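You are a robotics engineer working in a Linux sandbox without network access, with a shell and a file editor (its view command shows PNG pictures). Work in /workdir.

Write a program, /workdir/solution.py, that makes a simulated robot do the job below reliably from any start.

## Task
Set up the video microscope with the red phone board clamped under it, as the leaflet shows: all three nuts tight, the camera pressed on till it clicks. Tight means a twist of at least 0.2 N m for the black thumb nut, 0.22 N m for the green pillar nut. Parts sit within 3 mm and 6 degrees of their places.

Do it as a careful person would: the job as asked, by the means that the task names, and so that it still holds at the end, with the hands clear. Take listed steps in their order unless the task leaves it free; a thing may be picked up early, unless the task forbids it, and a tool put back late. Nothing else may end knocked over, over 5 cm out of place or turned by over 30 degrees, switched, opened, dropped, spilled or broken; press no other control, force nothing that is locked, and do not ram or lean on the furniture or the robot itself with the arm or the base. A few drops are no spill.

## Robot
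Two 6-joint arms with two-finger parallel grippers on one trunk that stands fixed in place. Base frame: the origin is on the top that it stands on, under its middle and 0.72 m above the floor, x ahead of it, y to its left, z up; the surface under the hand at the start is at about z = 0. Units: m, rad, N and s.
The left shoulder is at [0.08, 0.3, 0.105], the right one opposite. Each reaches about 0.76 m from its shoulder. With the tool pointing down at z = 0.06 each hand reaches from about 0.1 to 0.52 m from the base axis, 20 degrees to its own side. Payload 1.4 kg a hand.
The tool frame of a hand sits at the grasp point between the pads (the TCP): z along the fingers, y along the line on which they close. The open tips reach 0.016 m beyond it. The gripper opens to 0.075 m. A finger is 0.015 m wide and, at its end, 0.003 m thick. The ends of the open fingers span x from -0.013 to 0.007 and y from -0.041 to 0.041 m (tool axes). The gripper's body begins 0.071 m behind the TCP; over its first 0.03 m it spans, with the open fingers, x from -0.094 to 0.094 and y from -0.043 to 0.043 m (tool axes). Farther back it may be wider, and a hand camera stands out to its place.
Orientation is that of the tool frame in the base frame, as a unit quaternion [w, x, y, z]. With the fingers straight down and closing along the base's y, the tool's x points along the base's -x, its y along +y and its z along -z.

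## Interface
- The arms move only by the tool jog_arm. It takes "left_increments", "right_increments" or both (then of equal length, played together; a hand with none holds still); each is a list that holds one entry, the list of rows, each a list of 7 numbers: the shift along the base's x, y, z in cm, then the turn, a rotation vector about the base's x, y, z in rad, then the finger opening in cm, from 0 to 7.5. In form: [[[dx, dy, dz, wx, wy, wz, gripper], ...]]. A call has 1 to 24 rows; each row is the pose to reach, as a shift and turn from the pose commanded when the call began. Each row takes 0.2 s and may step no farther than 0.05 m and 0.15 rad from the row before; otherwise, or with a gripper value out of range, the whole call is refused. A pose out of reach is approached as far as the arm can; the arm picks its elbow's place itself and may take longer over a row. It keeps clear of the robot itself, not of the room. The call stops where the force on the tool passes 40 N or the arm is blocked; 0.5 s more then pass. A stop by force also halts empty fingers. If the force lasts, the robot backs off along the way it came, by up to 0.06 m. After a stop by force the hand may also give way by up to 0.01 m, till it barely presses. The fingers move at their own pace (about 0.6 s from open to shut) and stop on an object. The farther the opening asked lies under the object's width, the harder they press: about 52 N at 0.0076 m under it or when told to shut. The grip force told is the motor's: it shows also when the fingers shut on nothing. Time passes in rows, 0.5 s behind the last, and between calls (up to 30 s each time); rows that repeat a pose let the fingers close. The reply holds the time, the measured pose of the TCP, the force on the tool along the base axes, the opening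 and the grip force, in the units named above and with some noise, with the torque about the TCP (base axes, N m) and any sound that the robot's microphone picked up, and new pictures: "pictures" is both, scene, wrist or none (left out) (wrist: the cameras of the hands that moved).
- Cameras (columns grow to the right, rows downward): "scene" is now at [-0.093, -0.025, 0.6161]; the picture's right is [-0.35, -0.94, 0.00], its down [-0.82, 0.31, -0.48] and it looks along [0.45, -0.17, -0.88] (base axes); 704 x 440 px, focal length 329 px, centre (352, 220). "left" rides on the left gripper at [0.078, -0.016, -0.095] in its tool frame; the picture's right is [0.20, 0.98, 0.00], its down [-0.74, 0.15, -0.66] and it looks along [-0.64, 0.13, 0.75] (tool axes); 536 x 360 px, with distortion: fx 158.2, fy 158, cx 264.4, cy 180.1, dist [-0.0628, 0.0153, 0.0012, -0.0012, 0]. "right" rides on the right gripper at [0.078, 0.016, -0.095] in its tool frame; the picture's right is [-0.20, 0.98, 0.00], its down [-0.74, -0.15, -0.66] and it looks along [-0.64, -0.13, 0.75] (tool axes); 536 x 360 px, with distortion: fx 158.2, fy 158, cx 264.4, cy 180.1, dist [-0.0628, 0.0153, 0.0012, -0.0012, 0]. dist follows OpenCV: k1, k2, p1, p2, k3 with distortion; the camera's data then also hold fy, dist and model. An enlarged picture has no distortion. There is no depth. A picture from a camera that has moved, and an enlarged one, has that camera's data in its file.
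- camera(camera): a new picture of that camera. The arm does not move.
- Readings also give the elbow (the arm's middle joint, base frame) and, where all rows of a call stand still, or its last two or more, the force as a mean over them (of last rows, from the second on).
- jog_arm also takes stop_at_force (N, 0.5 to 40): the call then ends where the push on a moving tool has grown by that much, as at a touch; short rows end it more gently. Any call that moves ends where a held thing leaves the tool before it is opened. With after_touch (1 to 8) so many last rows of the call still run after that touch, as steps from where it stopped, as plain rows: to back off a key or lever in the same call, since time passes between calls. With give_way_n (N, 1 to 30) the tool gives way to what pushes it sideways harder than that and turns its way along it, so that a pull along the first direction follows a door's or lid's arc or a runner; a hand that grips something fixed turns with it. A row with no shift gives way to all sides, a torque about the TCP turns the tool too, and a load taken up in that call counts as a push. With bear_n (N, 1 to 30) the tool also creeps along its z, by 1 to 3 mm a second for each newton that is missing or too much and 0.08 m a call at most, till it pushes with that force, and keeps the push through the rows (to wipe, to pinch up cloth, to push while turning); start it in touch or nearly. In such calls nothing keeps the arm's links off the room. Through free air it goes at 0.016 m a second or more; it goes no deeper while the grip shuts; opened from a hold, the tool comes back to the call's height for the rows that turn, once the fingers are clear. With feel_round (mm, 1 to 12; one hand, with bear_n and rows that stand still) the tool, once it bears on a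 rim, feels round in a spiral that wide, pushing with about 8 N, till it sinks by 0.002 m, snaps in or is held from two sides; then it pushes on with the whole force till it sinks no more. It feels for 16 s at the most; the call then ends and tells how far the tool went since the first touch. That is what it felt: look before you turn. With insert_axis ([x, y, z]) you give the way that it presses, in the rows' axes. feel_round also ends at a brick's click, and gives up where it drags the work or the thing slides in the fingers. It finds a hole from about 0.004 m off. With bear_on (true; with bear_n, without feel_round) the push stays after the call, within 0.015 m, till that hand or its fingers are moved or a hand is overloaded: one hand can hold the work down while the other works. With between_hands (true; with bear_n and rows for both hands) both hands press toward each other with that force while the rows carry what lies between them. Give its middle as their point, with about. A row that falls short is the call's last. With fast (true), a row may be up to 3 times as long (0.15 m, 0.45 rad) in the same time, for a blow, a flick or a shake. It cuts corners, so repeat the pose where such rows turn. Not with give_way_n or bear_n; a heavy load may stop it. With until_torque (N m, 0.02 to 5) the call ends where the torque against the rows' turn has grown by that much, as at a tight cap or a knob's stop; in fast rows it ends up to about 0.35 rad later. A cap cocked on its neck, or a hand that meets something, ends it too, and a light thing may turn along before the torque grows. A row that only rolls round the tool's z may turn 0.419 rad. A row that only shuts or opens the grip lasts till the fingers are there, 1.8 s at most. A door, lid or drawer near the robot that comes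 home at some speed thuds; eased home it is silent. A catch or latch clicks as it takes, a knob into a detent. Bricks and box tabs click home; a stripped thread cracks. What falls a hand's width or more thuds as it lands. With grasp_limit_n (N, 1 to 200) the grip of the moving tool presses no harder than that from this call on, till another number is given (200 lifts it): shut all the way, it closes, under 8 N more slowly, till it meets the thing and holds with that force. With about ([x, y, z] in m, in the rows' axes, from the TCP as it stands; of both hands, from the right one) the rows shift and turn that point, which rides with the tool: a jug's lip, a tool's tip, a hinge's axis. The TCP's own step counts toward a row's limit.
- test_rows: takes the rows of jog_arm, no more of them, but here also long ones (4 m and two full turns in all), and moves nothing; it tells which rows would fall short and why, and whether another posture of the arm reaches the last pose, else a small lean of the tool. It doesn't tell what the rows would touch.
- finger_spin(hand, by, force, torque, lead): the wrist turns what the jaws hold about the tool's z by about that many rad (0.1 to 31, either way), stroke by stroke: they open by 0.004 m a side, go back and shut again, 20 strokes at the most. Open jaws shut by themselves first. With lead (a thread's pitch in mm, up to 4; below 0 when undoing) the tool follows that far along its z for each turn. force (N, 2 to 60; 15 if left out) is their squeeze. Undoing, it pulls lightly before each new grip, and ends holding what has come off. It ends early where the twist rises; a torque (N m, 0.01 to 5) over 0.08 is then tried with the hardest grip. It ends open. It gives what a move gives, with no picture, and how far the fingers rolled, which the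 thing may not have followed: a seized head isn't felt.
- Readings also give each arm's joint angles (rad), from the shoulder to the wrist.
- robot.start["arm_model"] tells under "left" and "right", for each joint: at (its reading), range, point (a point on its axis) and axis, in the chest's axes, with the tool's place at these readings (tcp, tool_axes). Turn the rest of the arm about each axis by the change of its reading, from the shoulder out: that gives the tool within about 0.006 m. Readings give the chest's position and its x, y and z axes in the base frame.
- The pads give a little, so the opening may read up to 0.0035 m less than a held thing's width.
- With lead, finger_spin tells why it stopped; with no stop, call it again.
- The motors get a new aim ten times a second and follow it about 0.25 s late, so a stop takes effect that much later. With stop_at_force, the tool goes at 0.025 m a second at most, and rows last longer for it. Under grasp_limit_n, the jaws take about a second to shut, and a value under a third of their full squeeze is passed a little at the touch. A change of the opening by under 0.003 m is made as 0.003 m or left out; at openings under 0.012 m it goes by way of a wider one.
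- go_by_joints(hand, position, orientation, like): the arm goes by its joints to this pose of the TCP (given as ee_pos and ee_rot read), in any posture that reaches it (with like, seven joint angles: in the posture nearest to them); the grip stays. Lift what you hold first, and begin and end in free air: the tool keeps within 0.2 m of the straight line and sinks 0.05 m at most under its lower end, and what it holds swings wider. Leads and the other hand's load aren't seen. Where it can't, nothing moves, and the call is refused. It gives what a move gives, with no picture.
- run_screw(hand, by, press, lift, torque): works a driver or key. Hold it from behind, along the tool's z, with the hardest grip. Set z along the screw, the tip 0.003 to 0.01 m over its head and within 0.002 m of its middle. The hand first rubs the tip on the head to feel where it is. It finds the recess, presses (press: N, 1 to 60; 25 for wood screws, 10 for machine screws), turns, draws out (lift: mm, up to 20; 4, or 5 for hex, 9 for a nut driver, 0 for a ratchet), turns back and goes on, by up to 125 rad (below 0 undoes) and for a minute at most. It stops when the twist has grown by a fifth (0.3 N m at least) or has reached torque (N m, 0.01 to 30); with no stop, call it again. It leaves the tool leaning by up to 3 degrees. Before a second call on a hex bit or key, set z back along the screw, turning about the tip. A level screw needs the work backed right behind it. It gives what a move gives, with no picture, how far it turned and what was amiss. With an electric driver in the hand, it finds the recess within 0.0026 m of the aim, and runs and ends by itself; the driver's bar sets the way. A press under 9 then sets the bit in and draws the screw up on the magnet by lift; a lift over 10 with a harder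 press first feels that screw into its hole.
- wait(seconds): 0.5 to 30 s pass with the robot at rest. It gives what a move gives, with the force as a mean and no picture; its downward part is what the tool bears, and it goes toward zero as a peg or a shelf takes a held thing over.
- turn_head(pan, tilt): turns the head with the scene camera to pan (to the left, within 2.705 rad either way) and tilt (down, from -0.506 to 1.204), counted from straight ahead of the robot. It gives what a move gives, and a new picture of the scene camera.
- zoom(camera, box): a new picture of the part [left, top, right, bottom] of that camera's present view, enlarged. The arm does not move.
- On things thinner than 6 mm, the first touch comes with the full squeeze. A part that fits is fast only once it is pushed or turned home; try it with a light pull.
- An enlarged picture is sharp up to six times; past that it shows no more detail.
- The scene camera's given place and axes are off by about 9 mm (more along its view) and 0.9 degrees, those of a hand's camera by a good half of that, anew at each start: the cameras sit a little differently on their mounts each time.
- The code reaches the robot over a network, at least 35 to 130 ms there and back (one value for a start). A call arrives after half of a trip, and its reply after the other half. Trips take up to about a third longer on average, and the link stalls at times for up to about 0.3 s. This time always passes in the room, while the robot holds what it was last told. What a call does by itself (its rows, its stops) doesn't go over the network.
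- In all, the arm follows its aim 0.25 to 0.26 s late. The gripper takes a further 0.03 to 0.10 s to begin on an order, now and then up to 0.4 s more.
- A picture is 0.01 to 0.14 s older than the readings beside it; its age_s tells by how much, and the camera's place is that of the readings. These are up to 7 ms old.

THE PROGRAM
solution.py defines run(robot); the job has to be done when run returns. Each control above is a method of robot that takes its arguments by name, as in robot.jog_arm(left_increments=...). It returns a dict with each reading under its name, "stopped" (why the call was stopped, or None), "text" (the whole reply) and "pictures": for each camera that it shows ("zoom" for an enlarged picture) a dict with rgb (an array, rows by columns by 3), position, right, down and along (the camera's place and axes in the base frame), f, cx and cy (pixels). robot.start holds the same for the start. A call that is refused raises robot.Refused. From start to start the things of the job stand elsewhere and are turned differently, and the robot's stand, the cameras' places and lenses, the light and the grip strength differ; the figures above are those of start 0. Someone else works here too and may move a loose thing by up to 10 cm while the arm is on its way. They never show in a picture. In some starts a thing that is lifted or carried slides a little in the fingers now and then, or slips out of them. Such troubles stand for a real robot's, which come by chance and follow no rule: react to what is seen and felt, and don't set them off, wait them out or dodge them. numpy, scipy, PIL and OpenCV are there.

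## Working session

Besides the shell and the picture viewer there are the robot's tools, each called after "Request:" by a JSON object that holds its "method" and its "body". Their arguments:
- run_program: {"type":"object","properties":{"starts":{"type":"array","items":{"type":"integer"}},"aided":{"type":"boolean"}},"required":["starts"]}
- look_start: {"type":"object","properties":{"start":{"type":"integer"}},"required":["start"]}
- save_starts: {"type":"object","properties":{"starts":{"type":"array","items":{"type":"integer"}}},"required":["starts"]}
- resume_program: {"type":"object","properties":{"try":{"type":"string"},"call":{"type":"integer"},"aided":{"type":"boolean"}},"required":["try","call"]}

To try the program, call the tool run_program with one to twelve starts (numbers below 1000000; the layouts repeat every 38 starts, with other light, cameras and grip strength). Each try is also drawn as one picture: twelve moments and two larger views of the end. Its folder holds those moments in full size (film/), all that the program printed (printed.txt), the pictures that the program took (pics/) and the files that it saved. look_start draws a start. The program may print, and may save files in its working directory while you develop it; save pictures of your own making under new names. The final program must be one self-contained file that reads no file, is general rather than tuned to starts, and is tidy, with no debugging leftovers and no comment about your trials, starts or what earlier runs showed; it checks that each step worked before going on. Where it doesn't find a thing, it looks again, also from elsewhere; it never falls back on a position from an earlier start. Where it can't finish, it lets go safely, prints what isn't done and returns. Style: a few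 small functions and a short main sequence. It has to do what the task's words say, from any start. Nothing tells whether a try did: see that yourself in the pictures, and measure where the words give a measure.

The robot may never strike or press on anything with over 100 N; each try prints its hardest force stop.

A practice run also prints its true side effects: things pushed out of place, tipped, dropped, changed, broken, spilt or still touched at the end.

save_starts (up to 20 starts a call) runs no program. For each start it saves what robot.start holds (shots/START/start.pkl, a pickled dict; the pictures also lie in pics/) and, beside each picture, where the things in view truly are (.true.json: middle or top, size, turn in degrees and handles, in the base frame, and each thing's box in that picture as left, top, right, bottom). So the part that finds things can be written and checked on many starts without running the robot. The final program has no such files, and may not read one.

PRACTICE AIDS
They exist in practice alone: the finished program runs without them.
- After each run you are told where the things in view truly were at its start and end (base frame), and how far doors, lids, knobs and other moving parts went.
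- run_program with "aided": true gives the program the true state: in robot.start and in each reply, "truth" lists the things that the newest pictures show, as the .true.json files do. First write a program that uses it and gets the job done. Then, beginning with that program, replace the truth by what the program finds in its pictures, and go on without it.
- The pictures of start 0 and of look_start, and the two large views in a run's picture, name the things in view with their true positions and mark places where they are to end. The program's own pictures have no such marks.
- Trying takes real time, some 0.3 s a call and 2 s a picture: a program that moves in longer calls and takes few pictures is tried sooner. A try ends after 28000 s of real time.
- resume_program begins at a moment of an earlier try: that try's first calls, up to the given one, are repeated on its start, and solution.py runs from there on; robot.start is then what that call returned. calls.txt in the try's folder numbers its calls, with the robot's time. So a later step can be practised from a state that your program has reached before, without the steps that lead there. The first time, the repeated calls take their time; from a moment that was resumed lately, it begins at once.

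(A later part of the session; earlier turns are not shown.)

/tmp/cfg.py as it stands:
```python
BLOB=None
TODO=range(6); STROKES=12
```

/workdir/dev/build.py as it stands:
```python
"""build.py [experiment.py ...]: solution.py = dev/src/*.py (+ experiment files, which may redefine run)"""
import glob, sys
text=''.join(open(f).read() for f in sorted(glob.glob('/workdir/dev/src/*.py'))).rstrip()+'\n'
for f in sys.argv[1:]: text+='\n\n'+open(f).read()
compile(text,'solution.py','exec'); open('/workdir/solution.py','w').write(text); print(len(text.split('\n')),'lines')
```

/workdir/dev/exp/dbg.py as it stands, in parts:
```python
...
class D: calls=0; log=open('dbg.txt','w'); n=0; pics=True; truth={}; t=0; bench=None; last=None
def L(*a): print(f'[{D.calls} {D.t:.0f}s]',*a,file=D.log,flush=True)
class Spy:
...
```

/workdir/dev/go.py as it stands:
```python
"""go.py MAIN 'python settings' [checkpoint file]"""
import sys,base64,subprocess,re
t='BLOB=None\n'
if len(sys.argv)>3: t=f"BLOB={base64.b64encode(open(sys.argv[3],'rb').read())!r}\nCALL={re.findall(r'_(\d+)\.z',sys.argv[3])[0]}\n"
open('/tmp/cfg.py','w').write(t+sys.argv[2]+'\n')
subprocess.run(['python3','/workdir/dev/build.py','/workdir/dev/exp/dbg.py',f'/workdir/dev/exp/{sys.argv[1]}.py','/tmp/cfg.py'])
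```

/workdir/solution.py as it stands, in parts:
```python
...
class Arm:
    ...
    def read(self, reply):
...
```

```bash
cd /workdir && cat dev/src/70_plan.py dev/src/80_survey.py
```

```text
# ---------------------------------------------------------------- choosing a hand and a grasp

TILTS = np.radians([-30, -20, -10, 0, 10, 20, 30, 40, 50, 60])
PAD = np.array([(x, 0, z) for x in np.linspace(-7, 7, 8) for z in np.linspace(-8, TIP, 17)])
STANDOFF = 32.0                                   # how far the hand stays back before and after a grasp


@dataclass(frozen=True)
class Pinch:
    """Where a part can be held: between faces that far apart across a level direction, with the tips down to low."""
    width: float
    low: float
    high: float
    across: float = 0.0
    at: tuple = (0.0, 0.0)
    cost: float = 0.0
    squeeze: float = FULL_SQUEEZE

    def tool(self, side, tilt):
        """The tool's pose in the part's frame; its fingers lean by tilt about the line on which they close."""
        R = rz(self.across + side * PI / 2) @ ry(PI - tilt)
        pad = PAD @ R.T
        bottom = pad[:, 2].min()
        middle = pad[pad[:, 2] - bottom < self.high - self.low].mean(0)
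        return pose((self.at[0] - middle[0], self.at[1] - middle[1], self.low - bottom), R)


@dataclass
class Seat:
    """Where a part belongs on a host. It first meets its guide entry mm higher, and may be let go below let_go mm."""
    host: Thing
    local: np.ndarray
    entry: float
    let_go: float = 0.0
    twist: float = 0.0
    click: bool = False

    @property
    def T(self):
        return self.local if self.host is None else self.host.T @ self.local


class Part(Thing):
    def __init__(self, belief, name, shape, symmetry, pinches, seat, rest=0.0):
        super().__init__(belief, name, shape, symmetry, rest)
        self.pinches, self.seat = pinches, seat


@dataclass
class Plan:
    arm: Arm
    pinch: Pinch
    grasp: np.ndarray                             # the tool's pose in the part's frame
    cost: float
    pick_turn: np.ndarray = None                  # which of the part's like sides faces the hand, where it lies
    seat_turn: np.ndarray = None                  # and on its seat
    drop: float = 0.0                             # how far above the seat the hand has to let go
    sweep: float = 0.0                            # how far it can turn a nut clockwise from there


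def backed(T, distance):
    return T @ pose((0, 0, -distance))


def strain(bench, arm, poses, opening, without=()):
    """A cost for taking the tool through these poses; infinite if it can't be done."""
    path = [arm.solve(T) for T in poses]
    if any(q is None for q in path):
        return np.inf
    room = bench.clearance(arm, [ik(arm.hand, lifted(T, 2.0)) if T[2, 3] < 60 else q for T, q in zip(poses, path)], opening, without=without).min()
    leeway, stretch = min(arm.leeway(q) for q in path), min(q[2] for q in path)
    if room < 0.5:
        return np.inf
    return max(0, 1 - room / 6) + max(0, 1 - leeway / 0.15) + max(0, 0.9 - stretch) + 0.2 * abs(path[0][4]) + 0.05 * abs(path[0][5])


def pick_cost(bench, part, T, plan, without=()):
    tool = T @ plan.grasp
    poses = [tool, backed(tool, STANDOFF / 2), backed(tool, STANDOFF), lifted(tool, STANDOFF)]
    return strain(bench, plan.arm, poses, plan.pinch.width + 13, without)


def seat_cost(bench, part, seat, T, plan):
    """A cost for setting the part down at T from above, and the height at which it has to be let go."""
    tool, opening = T @ plan.grasp, plan.pinch.width + 8
    entering = strain(bench, plan.arm, [lifted(tool, seat.entry + rise) for rise in (0, 14)], opening, [part])
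    for drop in np.arange(0, seat.let_go + 0.1, 12) if entering < np.inf else ():
        low = lifted(tool, drop)
        cost = strain(bench, plan.arm, [low, backed(low, STANDOFF), lifted(tool, (drop + seat.entry) / 2)], opening, [part])
        if cost < np.inf:
            return max(entering, cost) + 0.012 * drop, drop
    return np.inf, 0.0


def grasps(bench, part, tilts):
    return [Plan(arm, pinch, pinch.tool(side, tilt), pinch.cost + (0.5 * tilt if tilt > 0 else -2 * tilt))
            for arm, pinch, side, tilt in product(bench.arms, part.pinches, (1, -1)[:1 + part.symmetry % 2], tilts)]


def seatings(bench, part, seat):
    """All ways to hold the part that let a hand set it on that seat, the best first."""
    plans = []
    for plan in grasps(bench, part, TILTS):
        costs, drops = np.array([seat_cost(bench, part, seat, seat.T @ turn, plan) for turn in part.turns()]).T
        best, cost = costs.argmin(), costs.min()
        if seat.twist:
            cost, best, steps = min((costs[np.arange(k - n, k + 1)].mean() + 4 / n, k, n) for k in range(ROUND) for n in range(2, 9))
            plan.sweep = steps * 2 * PI / ROUND
        plan.seat_turn, plan.drop = part.turns()[best], drops[best]
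        plan.cost += cost
        if cost < np.inf:
            plans.append(plan)
    return sorted(plans, key=lambda plan: plan.cost)


def best_pick(bench, part, plans):
    """The best of these plans for the part as it lies, or None."""
    best = None
    for plan in plans:
        if best and plan.cost > best.cost:
            break
        for turn in part.turns():
            cost = plan.cost + pick_cost(bench, part, part.T @ turn, plan)
            if cost < (best.cost if best else np.inf):
                best = replace(plan, cost=cost, pick_turn=turn)
    return best


def free_spots(bench, part):
    """Poses for the part on open table, the handiest first."""
    grid = np.array([(x, y, 10.0) for x in range(140, 520, 20) for y in range(-420, 421, 20)])
    room = bench.clutter.distance(grid)
    for shape, T in bench.scene(part) + [arm.bodies(PARKED)[-1] for arm in bench.arms] + [MAST]:
        room = np.minimum(room, shape.distance(apply(inv(T), grid)))
    room -= norm((part.shape.hi - part.shape.lo)[:2]) / 2
    merit, places = np.minimum(room, 45) - 0.06 * np.linalg.norm(grid - (280, 0, 0), axis=1), []
    for k in np.argsort(-merit):
        if room[k] > 10 and all(norm(grid[k] - place) > 70 for place in places):
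            places.append(grid[k])
    turns = np.arange(0, 2 * PI / part.symmetry - 0.01, PI / 6)
    return [pose((x, y, 0), rz(turn)) @ pose(-part.shape.middle * (1, 1, 0)) for x, y, _ in places[:14] for turn in turns]


def setting_down(bench, part, T, plans):
    """The best of these plans for setting the part down at T."""
    return min((replace(plan, cost=plan.cost + pick_cost(bench, part, T @ turn, plan, [part]), seat_turn=turn)
                for plan in plans for turn in part.turns()[::max(part.symmetry // 8, 1)]), key=lambda plan: plan.cost)


def stopover(bench, part, plans, most):
    """A plan and a place on the table from which one of these plans can take the part on, all for less than most."""
    firsts = [best_pick(bench, part, [plan]) for plan in grasps(bench, part, TILTS[3:8:2])]
    firsts, best = sorted(filter(None, firsts), key=lambda plan: plan.cost)[:6], None
    plans = [plan for arm in bench.arms for plan in [p for p in plans if p.arm is arm][:3]]
    for T in free_spots(bench, part) if firsts else ():
        onward = setting_down(bench, part, T, plans).cost
        if onward < most:
            first = setting_down(bench, part, T, firsts)
            if onward + first.cost / 4 < most:
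                most, best = onward + first.cost / 4, (first, Seat(None, T, 0))
    return best


def choose(bench, part):
    """How to take the part and where to: to its seat or, if it lies badly for that, to a better place first."""
    plans = seatings(bench, part, part.seat)
    if not plans:
        raise Trouble(f'no hand can reach the place of the {part.name}')
    direct = best_pick(bench, part, plans)
    cost = direct.cost if direct else np.inf
    detour = stopover(bench, part, plans, cost - 1.2) if cost > plans[0].cost + 1.6 and part.shape is not BOARD else None
    if not (direct or detour):
        raise Trouble(f'no hand can take the {part.name} as it lies')
    return detour or (direct, part.seat)


def kit(bench):
    """The parts in the order of the leaflet."""
    def part(name, shape, symmetry, pinches, host, place, entry, let_go=0.0, turn=0.0, rest=0.0, **fastening):
        seat = Seat(host, pose(place, rz(turn)), entry, let_go, **fastening)
        return bench.add(Part(bench.belief, name, shape, symmetry, pinches, seat, rest))

    def on_pillar(name, shape, symmetry, pinches, z):
        return part(name, shape, symmetry, pinches, stand, (PILLAR_X, 0, z), PILLAR_TOP - z, max(150 - z, 0))

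    def by_ring(width, high):
        return [Pinch(width, 2, high, across, (-PILLAR_X, 0), 1.2) for across in np.radians([45, 67, 90, 113, 135])]

    stand = bench.stand
    cradle = part('teal cradle', CRADLE, 2, [Pinch(56, 0.6, 5, squeeze=9)], stand, (0, 0, 16), 5)
    part('red phone board', BOARD, 1, [Pinch(40, -1.5, 1.7)], cradle, (0, 0, 5), 2, rest=8)
    sides = ('left', STUD_Y, 0), ('right', -STUD_Y, PI)
    for side, y, turn in sides:
        part(f'{side} gold clamp', CLAMP, 1, [Pinch(20, 1, 8), Pinch(49, 2, 8, PI / 2, (0, -0.5), 0.3)], stand, (0, y, 22.6), STUD_TOP - 22.6, turn=turn)
    for side, y, _ in sides:
        part(f'{side} thumb nut', THUMB_NUT, ROUND, [Pinch(26.2, 5, 15)], stand, (0, y, 30.6), STUD_TOP - 30.6, twist=0.2)
    on_pillar('long spacer', LONG_SPACER, 4, [Pinch(30, 37, 55), Pinch(30, 10, 55)], 16)
    on_pillar('ring lamp', LAMP, 1, [Pinch(30, 4, 22, PI / 2), *by_ring(58, 16)], 71)
    on_pillar('orange spacer', SHORT_SPACER, 4, [Pinch(30, 3, 20)], 93)
    focus = on_pillar('focus arm', FOCUS_ARM, 1, [Pinch(30, 22, 40, PI / 2, (3, 0)), *by_ring(52, 18)], 113)
    bracket = on_pillar('monitor bracket', BRACKET, 1, [Pinch(30, 2, 24), Pinch(20.8, 2, 24, 0, (0, -45), 0.4)], 153)
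    part('washer', WASHER, ROUND, [Pinch(32, 0.4, 5)], stand, (PILLAR_X, 0, 177), PILLAR_TOP - 177)
    part('green nut', PILLAR_NUT, ROUND, [Pinch(34.2, 5, 15)], stand, (PILLAR_X, 0, 182), PILLAR_TOP - 182, twist=0.22)
    lens = part('zoom lens', LENS, ROUND, [Pinch(44, 44, 66)], focus, (-PILLAR_X, 0, -17), 35)
    part('blue camera', CAMERA, ROUND, [Pinch(44, 8, 36)], lens, (0, 0, 75.5), 10.5, click=True)
    part('monitor', MONITOR, 1, [Pinch(14, low, 78, 0, (0, y), 0.004 * abs(y)) for low in (55, 24) for y in (0, 35, -35)],
         bracket, (0, -84.3, 5), 19, rest=4)
    return bench.things[1:]


# ---------------------------------------------------------------- getting to know the bench

def rise(arm):
    """Takes a hand from where it starts up and back over its own foot."""
    (x, y, _), path, T = arm.T[:3, 3], [], arm.T
    for height, tilt in ((135, 0.05), (175, 0.2), (220, 0.38), (290, 0.65)):
        start, T = T, pose((x, y, height), ry(PI - tilt))
        path += arm.along(T, start=start)
    arm.send(path)
    arm.swing(PARKED)


def mark(bench, thing, surveys):
    thing.found = True
    for survey in surveys:
        survey.camera.recall(survey.view)
        survey.explain(thing.shape, thing.T)


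def spot(bench, thing, surveys):
    """Looks for the thing in these wide views, of which the last is the newest; tells whether it is found."""
    finds = []
    for survey in surveys:
        survey.camera.recall(survey.view)
        merit, fit = survey.find(thing.shape, pose((0, 0, thing.rest)), thing.symmetry, bench.scene(thing) + bench.robot_bodies())
        finds.append((merit, fit, survey))
    merit, fit, survey = max(finds, key=lambda find: find[0])
    if merit > 0.25:
        survey.camera.recall(survey.view)
        thing.put(None, pose((*fit.T[:2, 3], thing.rest), rz(yaw_of(fit.T))), ON_TABLE)
        bench.learn(survey.camera, thing, fit)
        for other in surveys:
            other.camera.recall(other.view)
            if other is not survey:
                bench.see(other.view, other.camera, thing, 0.6)
        mark(bench, thing, surveys)
    return merit > 0.25


def survey_table(bench):
    """Finds the stand and all parts, the coloured and the large ones first, and maps what else stands about."""
    surveys = [Survey(bench.head, bench.head.mosaic(pan, TABLE_GRID), bench.robot_bodies()) for pan in (0.5, -0.6)]
    for thing in sorted(bench.things, key=lambda t: (t is not bench.stand, np.ptp(t.shape.solids[0].colour) < 60, -t.shape.radius)):
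        if not spot(bench, thing, surveys):
            raise Trouble(f'the {thing.name} is not to be seen')
        if thing.rest:
            holder = bench.add(Thing(bench.belief, 'holder', HOLDER if thing.shape is MONITOR else BLOCK, 2))
            holder.put(thing, lifted(thing.T, -thing.rest), spread(0.5, 0.005))
            holder.attach(None)
            mark(bench, holder, surveys)
    bench.clutter = Clutter(surveys)


def see_fingers(bench, arm):
    """Learns how the hand's camera sits from a picture of the fingers."""
    jaws = bench.jaws
    jaws.shape = fingers(round(arm.width, 1))
    jaws.put(arm, arm.T, spread(0.1, 0.001))
    return bench.see(arm.camera.zoom(jaws.corners[jaws.shape.corners[:, 2] > -50]), arm.camera, jaws, 0.35, [])


def viewpoints(bench, arm, point, count):
    """Unlike joint angles, all in free air, at which the hand's camera has the point before it."""
    choices = []
    for q in np.random.default_rng(0).uniform((-1.4, -0.5, 0.9, 0, -0.6, -1.2), (1.4, 0.7, 2.2, 1.3, 0.6, 1.2), (3000, 6)):
        T = fk(arm.hand, q)
        x, y, z = apply(inv(T @ arm.camera.local), point)
        if 110 < T[2, 3] < 260 and T[2, 2] < -0.5 and abs(x) < 0.7 * z and abs(y) < 0.45 * z:
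            choices.append((norm((x, y, z)), q))
    choices = [q for _, q in sorted(choices, key=lambda choice: choice[0])[:150]]
    choices = [q for q, room in zip(choices, bench.clearance(arm, choices, WIDE_OPEN)) if room > 38][:40]
    chosen = choices[:1]
    while len(chosen) < count:
        chosen.append(max(choices, key=lambda q: min(norm(q - other) for other in chosen)))
    return chosen


def calibrate(bench):
    """Learns where the hands and cameras truly are, from views of the stand and of the fingers."""
    bench.look(bench.head, [bench.stand])
    for arm in bench.arms:
        see_fingers(bench, arm)
        for q in viewpoints(bench, arm, bench.stand.middle, 4):
            bench.travel(arm, q)
            bench.look(arm.camera, [bench.stand])
            see_fingers(bench, arm)


def wide_views(bench, place):
    """Ever more views of the table, the first of the surroundings of that place."""
    head, way = bench.head, place - bench.head.T[:3, 3]
    for arm in bench.arms:
        bench.park(arm)
    near = TABLE_GRID[np.linalg.norm(TABLE_GRID - place, axis=1) < 170]
    for pan, points in ((math.atan2(way[1], way[0]), near), (0.7, TABLE_GRID), (-0.8, TABLE_GRID)):
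        yield Survey(head, head.mosaic(pan, points), bench.robot_bodies())


def find_again(bench, thing):
    thing.found = False
    for survey in wide_views(bench, thing.middle):
        for other in bench.things:
            if other.found:
                mark(bench, other, [survey])
        if spot(bench, thing, [survey]):
            return
    raise Trouble(f'the {thing.name} is not to be found')
```

```bash
cd /workdir && cat dev/src/85_skills.py dev/src/90_main.py
```

```text
# ---------------------------------------------------------------- picking and placing

THREAD = 6.5                                      # how high over its seat a nut meets the thread
TAPS = 24                                         # how often a part that catches is tried again


def in_hand(local):
    """How far a part at that pose in the tool frame may have slid between the fingers."""
    return lever(local[:3, 3]) @ spread((0.8, 0.2, 0.8), (0.006, 0.02, 0.006)) @ lever(local[:3, 3]).T


def take_hold(part, plan):
    """Shuts the fingers on the part, which centres it between them."""
    arm = plan.arm
    arm.grip(0, plan.pinch.squeeze)
    if abs(arm.width + 1.5 - plan.pinch.width) > 3.5:
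        raise Trouble(f'the fingers did not shut on the {part.name}')
    x, _, z, _, pitch, _ = gap(pose(), inv(part.T @ plan.grasp) @ arm.T)
    local = inv(plan.grasp @ pose((x, 0, z), ry(pitch)))
    part.put(arm, arm.T @ local, in_hand(local))
    arm.held = part


def fetch(bench, part, plan):
    """Picks the part up from where it lies."""
    arm = plan.arm
    part.local = part.local @ plan.pick_turn
    arm.opening = min(plan.pinch.width + 13, WIDE_OPEN)
    bench.travel(arm, ik(arm.hand, backed(part.T @ plan.grasp, STANDOFF)))
    for distance in (14, 0):
        part.loosen(spread((1, 1, 0), (0, 0, 0.02)))
        if not bench.look(arm.camera, [part]):
            raise Trouble(f'the {part.name} is not where it was')
        arm.settle(backed(part.T @ plan.grasp, distance), np.array([1.5, 1.5, 0.8]) + distance)
    take_hold(part, plan)
    rise = part.seat.entry + 14 - gap(part.seat.T, part.T)[2] if norm(gap(part.seat.T, part.T)[:2]) < 8 else 0
    arm.line(lifted(arm.aimed, max(rise, STANDOFF)), 8.0)
    bench.look(arm.camera, [part])


def watch(bench, part, seat):
    """Looks at the held part and what it is to go on, from the hand and from the head."""
    spot, arm = seat.T[:3, 3] + UP * seat.entry, part.parent
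    marks = [t for t in bench.things if t is bench.stand or t.seated and t.shape.distance(apply(inv(t.T), spot[None]))[0] < 45]
    bench.look(arm.camera, marks[:1])
    part.loosen(in_hand(part.local))
    near = np.r_[part.corners, spot + np.array([(x, y, -min(spot[2] - 10, 45)) for x in (-20, 20) for y in (-20, 20)])]
    return [part in bench.look(camera, [*marks, part], near) for camera in (arm.camera, bench.head)]


def over(part, goal, height):
    """The tool's pose that holds the part that high over its goal."""
    return lifted(goal, height) @ inv(part.local)


def lower(bench, part, seat, turn, end):
    """Lets the part down till it is end mm over its seat. Where it catches, it is raised and tried again close by."""
    arm, level = part.parent, seat.entry
    for tap in range(TAPS):
        goal = pose(rz(2.4 * tap)[:, 0] * 0.27 * math.sqrt(tap)) @ seat.T @ turn
        arm.settle(over(part, goal, level + 4), (1.2, 1.2, 2.5))
        aim = level - 6
        while True:
            arm.line(over(part, goal, max(aim, end - 4)), 2.5)
            height = gap(goal, part.T)[2]
            if height < end + min(max(0.4 * (seat.entry - end), 0.8), 2.5):
                return
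            if height > aim + 3.3:
                break
            aim = height - (6 if height > level - 4 else 18)
        level = min(height + 0.5, seat.entry + 2)
        bench.look(arm.camera, [bench.stand])
    raise Trouble(f'the {part.name} does not go down')


def screw_down(arm, part, plan, goal):
    """Turns a nut clockwise, stroke by stroke, till two strokes running have ended against its twist."""
    shares = np.linspace(0, 1, int(plan.sweep / 0.13) + 2)
    arc = [ik(arm.hand, over(part, goal @ pose(R=rz(-plan.sweep * share)), THREAD / 2 + 1 - 2 * share)) for share in shares]
    tight = 0
    for _ in range(int(2.5 * THREAD * 2 * PI / plan.sweep)):
        arm.opening = 0
        try:
            arm.send([arm.aim + arm.offset, *arc[1:]], until_torque=part.seat.twist + 0.1)
            tight = 0
        except Stopped as stop:
            tight = tight + 1 if 'torque' in str(stop) else 0
        if tight == 2:
            return
        arm.opening = plan.pinch.width + 9
        reached = np.argmin([norm(q - arm.q) for q in arc])
        arm.send([arm.q, *arc[reached::-1]])
    raise Trouble(f'the {part.name} does not come tight')


def press_on(arm, part, goal):
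    """Pushes the part straight down, harder and harder, till it clicks."""
    for force in range(4, 44, 3):
        T = over(part, goal, gap(goal, part.T)[2])
        arm.send(joint_steps(arm.hand, arm.aim + arm.offset, arm.pushing(T, part.middle, force), 8.0, 0.05)[1:])
        if 'click' in arm.report:
            return
    raise Trouble(f'the {part.name} does not click')


def deliver(bench, part, plan):
    """Carries the held part to its seat, lowers it there and fastens it."""
    arm, seat = plan.arm, part.seat
    bench.travel(arm, ik(arm.hand, over(part, seat.T @ plan.seat_turn, seat.entry + 14)))
    watch(bench, part, seat)
    arm.settle(over(part, seat.T @ plan.seat_turn, seat.entry + 5), 3)
    watch(bench, part, seat)
    tips = apply(inv(part.local), fingers(round(arm.width)).corners)[:, 2].min()
    lower(bench, part, seat, plan.seat_turn, THREAD if seat.twist or seat.click else max(plan.drop, -tips))
    if seat.twist:
        screw_down(arm, part, plan, seat.T @ plan.seat_turn)
    if seat.click:
        press_on(arm, part, seat.T @ plan.seat_turn)


def let_go(arm, opening, host=None):
    """Opens the fingers and draws them back."""
    part, arm.held = arm.held, None
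    arm.relax()
    part.attach(host)
    arm.grip(opening)
    arm.line(backed(arm.aimed, STANDOFF), 8.0)


def set_down(bench, part, plan, T):
    """Carries the held part to that pose on the table and leaves it there."""
    arm = plan.arm
    bench.travel(arm, ik(arm.hand, over(part, T @ plan.seat_turn, STANDOFF)))
    part.loosen(in_hand(part.local))
    bench.look(arm.camera, [part])
    arm.line(over(part, T @ plan.seat_turn, 6), 8.0)
    arm.line(over(part, T @ plan.seat_turn, -5), 2.5)
    let_go(arm, plan.pinch.width + 8)
    part.rest = 0.0
    part.put(None, pose((*part.T[:2, 3], 0), rz(yaw_of(part.T))), spread((2, 2, 0.1), (0.001, 0.001, 0.04)))


def check(bench, part, plan):
    """Looks whether the part that was just let go sits on its seat."""
    seat = part.seat
    goal = seat.T @ plan.seat_turn
    part.put(seat.host, lifted(goal, plan.drop / 3), spread((0.6, 0.6, 1 + plan.drop / 3), 0.015))
    seen = bench.look(plan.arm.camera, [seat.host, part]) + bench.look(bench.head, [part])
    miss = gap(seat.T @ plan.seat_turn, part.T)
    part.found = part in seen
    part.seated = part.found and norm(miss[:3]) < 2.5 and norm(miss[3:]) < 0.08


# ---------------------------------------------------------------- the job

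def recover(bench, part, plan):
    """Frees the hand after something went wrong; a part that it still holds is laid on the table."""
    arm = plan.arm
    if arm.held and arm.width > plan.pinch.width - 5:
        near = norm(gap(part.seat.T, part.T)[:2]) < 8
        arm.line(lifted(arm.T, max(part.seat.entry + 14 - gap(part.seat.T, part.T)[2], 5) if near else 5), 5.0)
        options = [(setting_down(bench, part, T, [replace(plan, cost=0.0)]), T) for T in free_spots(bench, part)]
        set_down(bench, part, *min(options, key=lambda option: option[0].cost))
    else:
        arm.held, part.found = None, False
        part.attach(None)
        arm.grip(min(plan.pinch.width + 13, WIDE_OPEN))


def install(bench, part):
    """Brings one part to its seat, beginning anew whenever something goes wrong."""
    for _ in range(7):
        if not part.found:
            find_again(bench, part)
        plan, seat = choose(bench, part)
        try:
            fetch(bench, part, plan)
            if seat is part.seat:
                deliver(bench, part, plan)
                let_go(plan.arm, plan.pinch.width + 8, seat.host)
                check(bench, part, plan)
            else:
                set_down(bench, part, plan, seat.T)
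        except Trouble as trouble:
            print(f'{trouble}; trying again')
            recover(bench, part, plan)
        if part.seated:
            return
    raise Trouble(f'the {part.name} does not stay in its place')


def run(robot):
    bench = Bench(robot)
    parts = kit(bench)
    try:
        for arm in bench.arms:
            rise(arm)
        survey_table(bench)
        calibrate(bench)
        for part in parts:
            install(bench, part)
    except (Trouble, robot.Refused) as trouble:
        print(f'Stopped: {trouble}. Not in place:', ', '.join(part.name for part in parts if not part.seated))
    for arm in bench.arms:
        bench.park(arm)
```

```bash
cd /workdir && sed -i "s/^def L(\*a): print(f'\[{D.calls} {D.t:.0f}s\]',\*a,file=D.log,flush=True)/def L(*a): D.log.write(f'[{D.calls} {D.t:.0f}s] '+' '.join(map(str,a))+'\\\\n'); D.log.flush()/" dev/exp/dbg.py && grep -n "^def L" dev/exp/dbg.py && python3 dev/go.py main1 'TODO=range(6,16); TAPS=8; TROUBLES=2' runs/029_start0/ck_7_586.z && python3 -c "import ast;ast.parse(open('solution.py').read())" && cat dev/log.sh
```

```text
5:def L(*a): D.log.write(f'[{D.calls} {D.t:.0f}s] '+' '.join(map(str,a))+'\n'); D.log.flush()
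1844 lines
#!/bin/bash
# log.sh [RUN] : short log of the newest (or given) run
r=${1:-$(ls -d /workdir/runs/*_start* | tail -1)}; echo $r
awk '/=====/{f=1} f' $r/dbg.txt | grep -v -e ': ok sc' -e settle | cut -c1-${W:-200}
```

Request:
{"method": "resume_program", "body": {"try": "029_start0", "call": 586, "aided": true}}

```text
start 0: the program ran to its end; ended at 1783 s after 374 calls; force stops 0; side effects: mi camera is still touched; picture: runs/031_start0/film.png
truly, at the start (base frame, m): teal board cradle middle [0.459, -0.101, 0.004], turned -153.0 degrees; red phone board middle [0.354, 0.078, 0.01], turned -87.0 degrees; gold board clamp middle [0.449, 0.059, 0.004], turned -140.0 degrees; gold board clamp middle [0.407, 0.166, 0.004], turned -5.0 degrees; long black spacer middle [0.272, 0.127, 0.028], turned 99.0 degrees; short orange spacer middle [0.06, 0.132, 0.01], turned -96.0 degrees; white ring lamp middle [0.134, -0.095, 0.011], turned 176.0 degrees; grey focus arm middle [0.205, -0.234, 0.02], turned -90.0 degrees; black zoom lens middle [0.475, -0.346, 0.043], turned -148.0 degrees; black monitor bracket middle [0.207, -0.359, 0.012], turned -4.0 degrees; thick silver washer middle [0.421, -0.223, 0.003], turned 121.0 degrees; small white monitor middle [0.532, 0.14, 0.043], turned -81.0 degrees; black thumb nut middle [0.202, 0.078, 0.008], turned -40.0 degrees; black thumb nut middle [0.11, 0.125, 0.008], turned 57.0 degrees; blue microscope camera middle [0.35, -0.321, 0.02], turned -67.0 degrees; red thumb nut middle [0.39, 0.345, 0.008], turned -90.0 degrees
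truly, at the end (base frame, m): teal board cradle middle [0.278, -0.085, 0.02], turned -91.0 degrees; red phone board middle [0.278, -0.085, 0.023], turned -91.0 degrees; gold board clamp middle [0.278, -0.019, 0.026], turned 90.0 degrees; gold board clamp middle [0.277, -0.149, 0.026], turned -90.0 degrees; long black spacer middle [0.36, -0.085, 0.043], turned -1.0 degrees; short orange spacer middle [0.36, -0.085, 0.103], turned 89.0 degrees; white ring lamp middle [0.312, -0.084, 0.082], turned -91.0 degrees; grey focus arm middle [0.313, -0.084, 0.132], turned -91.0 degrees; black zoom lens middle [0.277, -0.083, 0.137], turned -102.0 degrees; black monitor bracket middle [0.359, -0.148, 0.164], turned -92.0 degrees; thick silver washer middle [0.361, -0.085, 0.179], turned 106.0 degrees; small white monitor middle [0.532, 0.14, 0.043], turned -81.0 degrees; black thumb nut middle [0.277, -0.15, 0.042], turned 119.0 degrees; black thumb nut middle [0.278, -0.018, 0.041], turned -111.0 degrees; blue microscope camera middle [0.274, -0.086, 0.2], turned -23.0 degrees; green pillar nut middle [0.361, -0.085, 0.189], turned 165.0 degrees
TROUBLES: raise RuntimeError('too many troubles')
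                            ^^^^^^^^^^^^^^^^^^^^^^^^^^^^^^^^^^^^^^^
RuntimeError: too many troubles
```

```bash
cd /workdir; dev/log.sh | cut -d' ' -f1,3- | grep -v -e CHECKP -e 'grip (' | cut -c1-150 | head -150
```

```text
/workdir/runs/031_start0
[586 ===== ring lamp left pinch 2 tilt 40 drop 0 sweep 0 cost 1.8  cpu 0
[587 MOVED gold board clamp [ 277. -149.   26.] [0.022, 0.03]
[587 MOVED black thumb nut [278. -18.  41.] [0.034, 0.049]
[588 MOVED white ring lamp [138. -63.  11.] [0.0, 0.022]
[589 MOVED white ring lamp [143. -29.  11.] [0.0, 0.022]
[590 see#1 l ring lamp: NO sc 0.10 n 658 moved (2.1 -2.3 3.3 | -0.5 -0.1 0.3) sd (3.0 2.7 3.1 | 0.6 0.5 1.2) px/mm 3.9
[590 TROUBLE <run_path>.Trouble: the ring lamp is not where it was in ['install', 'fetch', 'fetch']
[596   find merit 0.51 [138. -79.   1.]
[596 ===== ring lamp left pinch 1 tilt 40 drop 0 sweep 0 cost 1.8  cpu 0
[605 in hand (-0.2 0.0 -0.7 | -0.0 0.0 -0.0)
[619     lower: off (-0.9 1.4 114.2 | 1.1 0.7 0.0) aim [ 0.6 -1.   6.7] F [ 0.7 -1.8 -0.1] T  w 55.4
[620     lower: off (-0.1 0.4 93.1 | 0.5 0.2 0.0) aim [ 0.  -0.2  2.8] F [ 0.5 -1.1 -0.3] T  w 55.4
[621     lower: off (-0.2 0.1 71.4 | 0.6 0.3 0.0) aim [0.1 0.  3.3] F [-0.2 -1.  -0.3] T  w 55.4
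[622     lower: off (-0.3 -0.2 50.7 | 0.4 0.2 0.0) aim [0.3 0.2 2.4] F [ 0.4 -0.7  0. ] T  w 55.4
[623     lower: off (-0.0 0.3 32.6 | 0.2 0.1 0.0) aim [ 0.  -0.3  0. ] F [ 0.4 -1.3  0.1] T  w 55.4
[624     lower: off (-0.6 -0.2 16.2 | -0.2 -0.1 0.0) aim [ 0.6 -0.  -1.5] F [ 1.6 -0.2  0.3] T  w 55.4
[625     lower: off (-0.6 -0.3 0.8 | -0.3 -0.1 0.0) aim [ 0.6  0.  -2.4] F [-0.5 -0.5  0.7] T  w 55.4
[630 see#17 s ring lamp: NO sc 0.00 n 0 moved (0.0 0.0 0.0 | 0.0 0.0 0.0) sd (0.4 0.5 0.5 | 0.3 0.3 0.4) px/mm 2.9
[631 RESULT ring lamp True (-0.0 0.3 -0.4 | 0.4 -1.0 -0.1) TRUE [68. 94.]
[631 ===== orange spacer right pinch 0 tilt 40 drop 24 sweep 0 cost 1.5  cpu 0
[644 in hand (0.7 -0.0 -1.7 | 0.1 0.3 -0.2)
[649 see#24 s stand: NO sc 0.00 n 0 moved (0.0 0.0 0.0 | 0.0 0.0 0.0) sd (0.2 0.2 0.2 | 0.2 0.2 0.2) px/mm 3.1
[649 see#25 s orange spacer: NO sc 0.00 n 0 moved (0.0 0.0 0.0 | 0.0 0.0 0.0) sd (0.7 0.3 0.4 | 0.3 0.3 0.4) px/mm 3.5
[653 see#29 s stand: NO sc 0.00 n 0 moved (0.0 0.0 0.0 | 0.0 0.0 0.0) sd (0.2 0.2 0.2 | 0.2 0.2 0.2) px/mm 3.0
[653 see#30 s orange spacer: NO sc 0.00 n 0 moved (0.0 0.0 0.0 | 0.0 0.0 0.0) sd (0.7 0.3 0.3 | 0.3 0.3 0.5) px/mm 3.4
[655     lower: off (-0.4 -0.5 100.1 | -0.2 0.2 0.0) aim [ 0.4  0.4 -0.1] F [0.8 1.1 0.3] T  w 29.0
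[656     lower: off (-1.0 0.4 81.4 | -0.2 0.2 0.0) aim [ 1.  -0.5  0.7] F [-0.5 -0.6 -0.9] T  w 29.0
[657     lower: off (-0.7 0.4 63.8 | -0.1 0.2 0.0) aim [ 0.6 -0.4 -0.5] F [ 1.1  1.3 -0.4] T  w 29.0
[658     lower: off (-0.7 0.7 45.7 | -0.1 0.2 0.0) aim [ 0.6 -0.8  0.1] F [1.3 1.  0. ] T  w 29.0
[659     lower: off (-0.4 0.6 28.0 | -0.1 0.1 0.0) aim [ 0.4 -0.7 -0.3] F [0.7 1.4 0.3] T  w 29.0
[660     lower: off (-0.6 1.0 21.2 | -0.0 -0.0 0.0) aim [ 0.6 -1.  -1.2] F [ 2.6 -0.2 -0.7] T  w 29.0
[662 MOVED short orange spacer [360. -85. 104.] [0.093, 0.114]
[665 see#33 s orange spacer: NO sc 0.00 n 0 moved (0.0 0.0 0.0 | 0.0 0.0 0.0) sd (0.5 0.3 0.4 | 0.5 0.6 0.6) px/mm 2.9
[666 RESULT orange spacer True (0.5 -0.3 0.5 | -0.3 -1.3 -0.2) TRUE [ 93. 114.]
[666 ===== focus arm right pinch 0 tilt 0 drop 0 sweep 0 cost 0.0 STOPOVER [163.52 -39.26] cpu 1
[676 in hand (-0.5 -0.1 0.5 | 0.2 0.1 0.1)
[683 ===== focus arm right pinch 0 tilt 40 drop 0 sweep 0 cost 1.0  cpu 0
[692 in hand (-0.3 -0.0 0.9 | -0.0 0.0 -0.1)
[696 see#44 s stand: NO sc 0.00 n 0 moved (0.0 0.0 0.0 | 0.0 0.0 0.0) sd (0.2 0.2 0.2 | 0.2 0.2 0.2) px/mm 2.8
[706     lower: off (-3.2 -0.6 75.7 | -0.8 1.1 0.0) aim [2.5 0.  4.3] F [ 0.2  0.4 -0.9] T  w 29.5
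[707     lower: off (0.1 0.6 57.5 | -0.2 -0.0 0.0) aim [-0.1 -0.8  0.2] F [ 1.5  1.  -0.2] T  w 29.5
[708     lower: off (0.6 -0.4 37.2 | -0.6 0.2 0.0) aim [-0.7  0.   2.3] F [ 1.9  1.3 -0.7] T  w 29.5
[709     lower: off (-0.3 0.3 18.0 | -0.4 0.0 0.0) aim [ 0.2 -0.6  1.2] F [ 0.5 -0.3 -3. ] T  w 29.5
[710     lower: off (0.5 0.4 0.2 | -0.4 -0.1 0.0) aim [-0.5 -0.7 -0.2] F [0.2 0.6 1.9] T  w 29.5
[716 RESULT focus arm True (0.9 -0.1 0.2 | -0.3 -1.1 -0.2) TRUE [111. 154.]
[716 ===== monitor bracket right pinch 1 tilt -30 drop 0 sweep 0 cost 2.6  cpu 0
[726 in hand (-1.4 0.2 -0.1 | -0.1 -0.2 0.2)
[738     lower: off (-0.5 -0.0 39.1 | -0.5 0.6 0.0) aim [ 0.3 -0.1  0.6] F [ 0.6  0.7 -0.3] T  w 20.2
[739     lower: off (-0.5 -0.4 20.0 | -0.4 0.5 0.0) aim [0.4 0.3 0.8] F [2.5 1.3 2.2] T  w 20.2
[740     lower: off (-0.1 -0.2 1.6 | -0.4 0.3 0.0) aim [0.  0.1 0. ] F [0.9 0.7 1.6] T  w 20.2
[746 RESULT monitor bracket True (0.4 0.2 0.8 | 2.3 -1.1 -0.2) TRUE [148. 179.]
[746 ===== washer right pinch 0 tilt 0 drop 0 sweep 0 cost 0.1 STOPOVER [260.  80.] cpu 2
[757 see#72 r washer: NO sc 0.36 n 159 moved (0.3 0.4 -0.1 | 0.6 -0.9 -0.0) sd (0.7 0.6 0.8 | 0.8 0.9 0.4) px/mm 7.0
[757 in hand (-0.2 0.0 0.9 | -0.0 -0.0 0.0)
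[758 TEXT jog_arm stopped in row 6 (right hand): the held thing left the tool; the commanded pose is now the measured one | ['heard: thud']
[758 TROUBLE <run_path>.Stopped: stopped in row 6 (right hand): the held thing left the tool; the commanded pose is now the measured one in ['install'
[762   find merit 0.66 [ 438. -231.   -1.]
[762 ===== washer right pinch 0 tilt 20 drop 0 sweep 0 cost 1.6  cpu 0
[771 in hand (-1.4 0.1 0.5 | -0.3 0.5 0.1)
[774 see#77 r stand: NO sc 1.00 n 9 moved (0.0 -0.0 -0.0 | -0.0 0.0 -0.0) sd (0.2 0.4 0.5 | 0.2 0.2 0.2) px/mm 3.3
[778 see#84 r stand: NO sc 1.00 n 8 moved (-0.0 0.0 0.0 | 0.0 -0.0 0.0) sd (0.2 0.3 0.3 | 0.2 0.2 0.2) px/mm 3.6
[781     lower: off (0.2 0.3 17.3 | -0.2 0.0 0.0) aim [-0.2 -0.3 -1.3] F [-0.3 -0.3  0.7] T  w 30.6
[782     lower: off (1.3 0.1 0.1 | -0.1 -0.1 0.0) aim [-1.3 -0.1 -0.8] F [ 0.6 -0.4  3.4] T  w 30.6
[788 RESULT washer True (0.8 -0.5 0.1 | 2.1 -1.1 0.1) TRUE [177. 184.]
[788 ===== green nut right pinch 0 tilt 30 drop 0 sweep 90 cost 1.3  cpu 0
[797 in hand (-1.6 -0.0 1.5 | -0.1 -0.8 0.1)
[800 see#96 r stand: NO sc 0.81 n 11 moved (2.4 -1.9 -1.3 | -0.3 0.0 -0.8) sd (3.6 2.8 1.7 | 0.4 0.5 0.5) px/mm 2.0
[801 see#97 r stand: NO sc 0.00 n 0 moved (0.0 0.0 0.0 | 0.0 0.0 0.0) sd (3.6 2.8 1.7 | 0.4 0.5 0.5) px/mm 2.9
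[802 see#101 s stand: NO sc 0.00 n 0 moved (0.0 0.0 0.0 | 0.0 0.0 0.0) sd (0.2 0.2 0.2 | 0.2 0.2 0.2) px/mm 3.1
[805 see#106 r stand: NO sc 0.00 n 0 moved (0.0 0.0 0.0 | 0.0 0.0 0.0) sd (0.2 1.2 0.6 | 0.3 0.2 0.2) px/mm 3.3
[809     lower: off (0.1 0.1 9.2 | -0.2 0.3 0.0) aim [-0.2 -0.2  1.8] F [0.3 0.2 0.4] T  w 32.8
[810     lower: off (0.4 0.3 7.8 | 0.6 -0.5 0.0) aim [-0.2 -0.1 -5.2] F [1.2 0.4 3.7] T  w 32.8
[811     screw_down: off (2.5 -1.3 6.0 | -0.1 -0.9 0.0) aim [-0.9  1.5 -5.9] F [0.5 0.7 3.9] T [-0.45  0.14  0.05] w 32.8
[819     screw_down: off (1.0 -0.8 4.4 | -0.2 -0.8 0.0) aim [-0.6  0.9 -2.1] F [-0.2 -0.7 -0.1] T [-0.37 -0.02  0.05] w 32.8
[827     screw_down: off (1.4 -0.7 4.3 | -0.2 -0.6 0.0) aim [-1.2  0.8 -1.9] F [-0.8  1.7  1.4] T [-0.4   0.01  0.06] w 32.1
[835     screw_down: off (1.1 -0.4 4.2 | -0.3 -0.6 0.0) aim [-0.9  0.4 -1.9] F [-0.9 -0.7 -0.2] T [-0.12  0.05  0.06] w 30.6
[843     screw_down: off (0.8 -0.5 4.7 | -0.1 -0.5 0.0) aim [-0.5  0.6 -2.4] F [0.3 0.7 2.2] T [-0.24  0.    0.02] w 30.4
[851     screw_down: off (1.0 -1.4 4.3 | -0.4 -0.5 0.0) aim [-0.8  1.4 -2. ] F [-0.6 -0.3 -0.5] T [-0.47  0.22  0.04] w 30.4
[859     screw_down: off (0.8 -1.2 5.3 | -0.6 -0.6 0.0) aim [-0.5  1.2 -2.9] F [-0.7  0.6  1.2] T [-0.4   0.17  0.07] w 30.4
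[861 TEXT jog_arm stopped in row 14 (right hand): the torque grew by the amount asked; the commanded pose is now the measured one | []
[863 TEXT jog_arm stopped in row 4 (right hand): the torque grew by the amount asked; the commanded pose is now the measured one | []
[869 RESULT green nut True (0.8 -0.5 -1.1 | -0.8 -0.3 -0.1) TRUE [181. 196.]
[869 ===== zoom lens right pinch 0 tilt 40 drop 0 sweep 0 cost 0.9  cpu 1
[877 in hand (-2.5 -0.4 1.8 | 0.2 -0.9 -0.2)
[892     lower: off (-1.1 0.7 32.0 | 0.3 -0.9 0.0) aim [ 1.3 -0.3 -3. ] F [0.8 3.  1. ] T  w 42.7
[893     lower: off (-1.0 0.5 26.1 | 0.0 -0.5 0.0) aim [ 0.7 -0.3 -0.1] F [ 0.9  1.5 -0.7] T  w 42.7
[894     lower: off (-0.9 -0.0 6.1 | -0.4 -0.3 0.0) aim [ 0.5 -0.2  2. ] F [ 1.6  0.1 -1.2] T  w 42.7
[895     lower: off (-0.6 0.1 0.2 | 0.2 -0.8 0.0) aim [ 0.7  0.2 -4.2] F [0.6 0.9 2.6] T  w 42.7
[901 RESULT zoom lens True (-0.1 -0.2 0.0 | -0.1 0.1 -0.1) TRUE [ 94. 180.]
[901 ===== blue camera right pinch 0 tilt 20 drop 0 sweep 0 cost 0.9  cpu 1
[911 in hand (-2.0 -0.1 0.6 | 0.3 -0.5 -0.1)
[924     lower: off (-1.7 -1.4 9.7 | 0.2 -0.8 0.0) aim [ 1.7  1.5 -5.2] F [-1.   0.3  4.4] T  w 43.1
[929     lower: off (-2.6 -1.5 9.7 | 0.2 -0.8 0.0) aim [ 2.4  1.8 -5.5] F [-0.9  0.9  3.8] T  w 42.9
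[934     lower: off (-2.4 -1.8 10.1 | 0.3 -0.8 0.0) aim [ 2.5  1.5 -5.9] F [-0.5  0.   3.4] T  w 42.9
[939     lower: off (-2.5 -0.6 9.7 | 0.3 -0.6 0.0) aim [ 2.8  1.1 -5.1] F [-0.3  0.4  3.5] T  w 42.9
[944     lower: off (-2.6 -1.5 9.9 | 0.5 -0.8 0.0) aim [ 2.1  1.6 -5.6] F [0.6 0.5 4.3] T  w 42.9
[949     lower: off (-2.0 -0.8 10.0 | 0.6 -0.8 0.0) aim [ 2.6  0.8 -5.7] F [-0.5  0.6  3.6] T  w 42.9
[954     lower: off (-3.2 -0.2 10.3 | 0.4 -0.8 0.0) aim [ 3.   1.1 -5.8] F [1.  0.6 4.4] T  w 42.9
[959     lower: off (-2.4 -2.0 9.9 | 0.3 -0.7 0.0) aim [ 2.1  1.5 -5.1] F [0.  0.3 3.9] T  w 42.9
[960 TROUBLE <run_path>.Trouble: the blue camera does not go down in ['install', 'deliver', 'g', 'lower']
[960 ===== Traceback (most recent call last):
 File "solution.py", line 1655, in install
   deliver(bench, part, plan)
   ~~~~~~~^^^^^^^^^^^^^^^^^^^
 File "solution.py", line 1590, in deliver
   lower(bench, part, seat, plan.seat_turn, THREAD if seat.twist or seat.click else max(plan.drop, -tips))
   ~~~~~^^^^^^^^^^^^^^^^^^^^^^^^^^^^^^^^^^^^^^^^^^^^^^^^^^^^^^^^^^^^^^^^^^^^^^^^^^^^^^^^^^^^^^^^^^^^^^^^^^
 File "solution.py", line 1805, in g
   try: return f(*a,**k)
               ~^^^^^^^^
 File "solution.py", line 1549, in lower
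   raise Trouble(f'the {part.name} does not go down')
<run_path>.Trouble: blue camera does not go down

During of the above exception, another exception occurred:

Traceback recent call last):
 File "solution.py", line 1834, in run
   save(str(k),(bench,stand,parts)); install(bench,part)
                                     ~~~~~~~^^^^^^^^^^^^
 File "solution.py", line 1662, in install
   recover(bench, part, plan)
   ~~~~~~~^^^^^^^^^^^^^^^^^^^
 File "solution.py", line 1820, in recover
   if D.troubles>TROUBLES: raise RuntimeError('too many troubles')
                           ^^^^^^^^^^^^^^^^^^^^^^^^^^^^^^^^^^^^^^^
RuntimeError: many troubles
```

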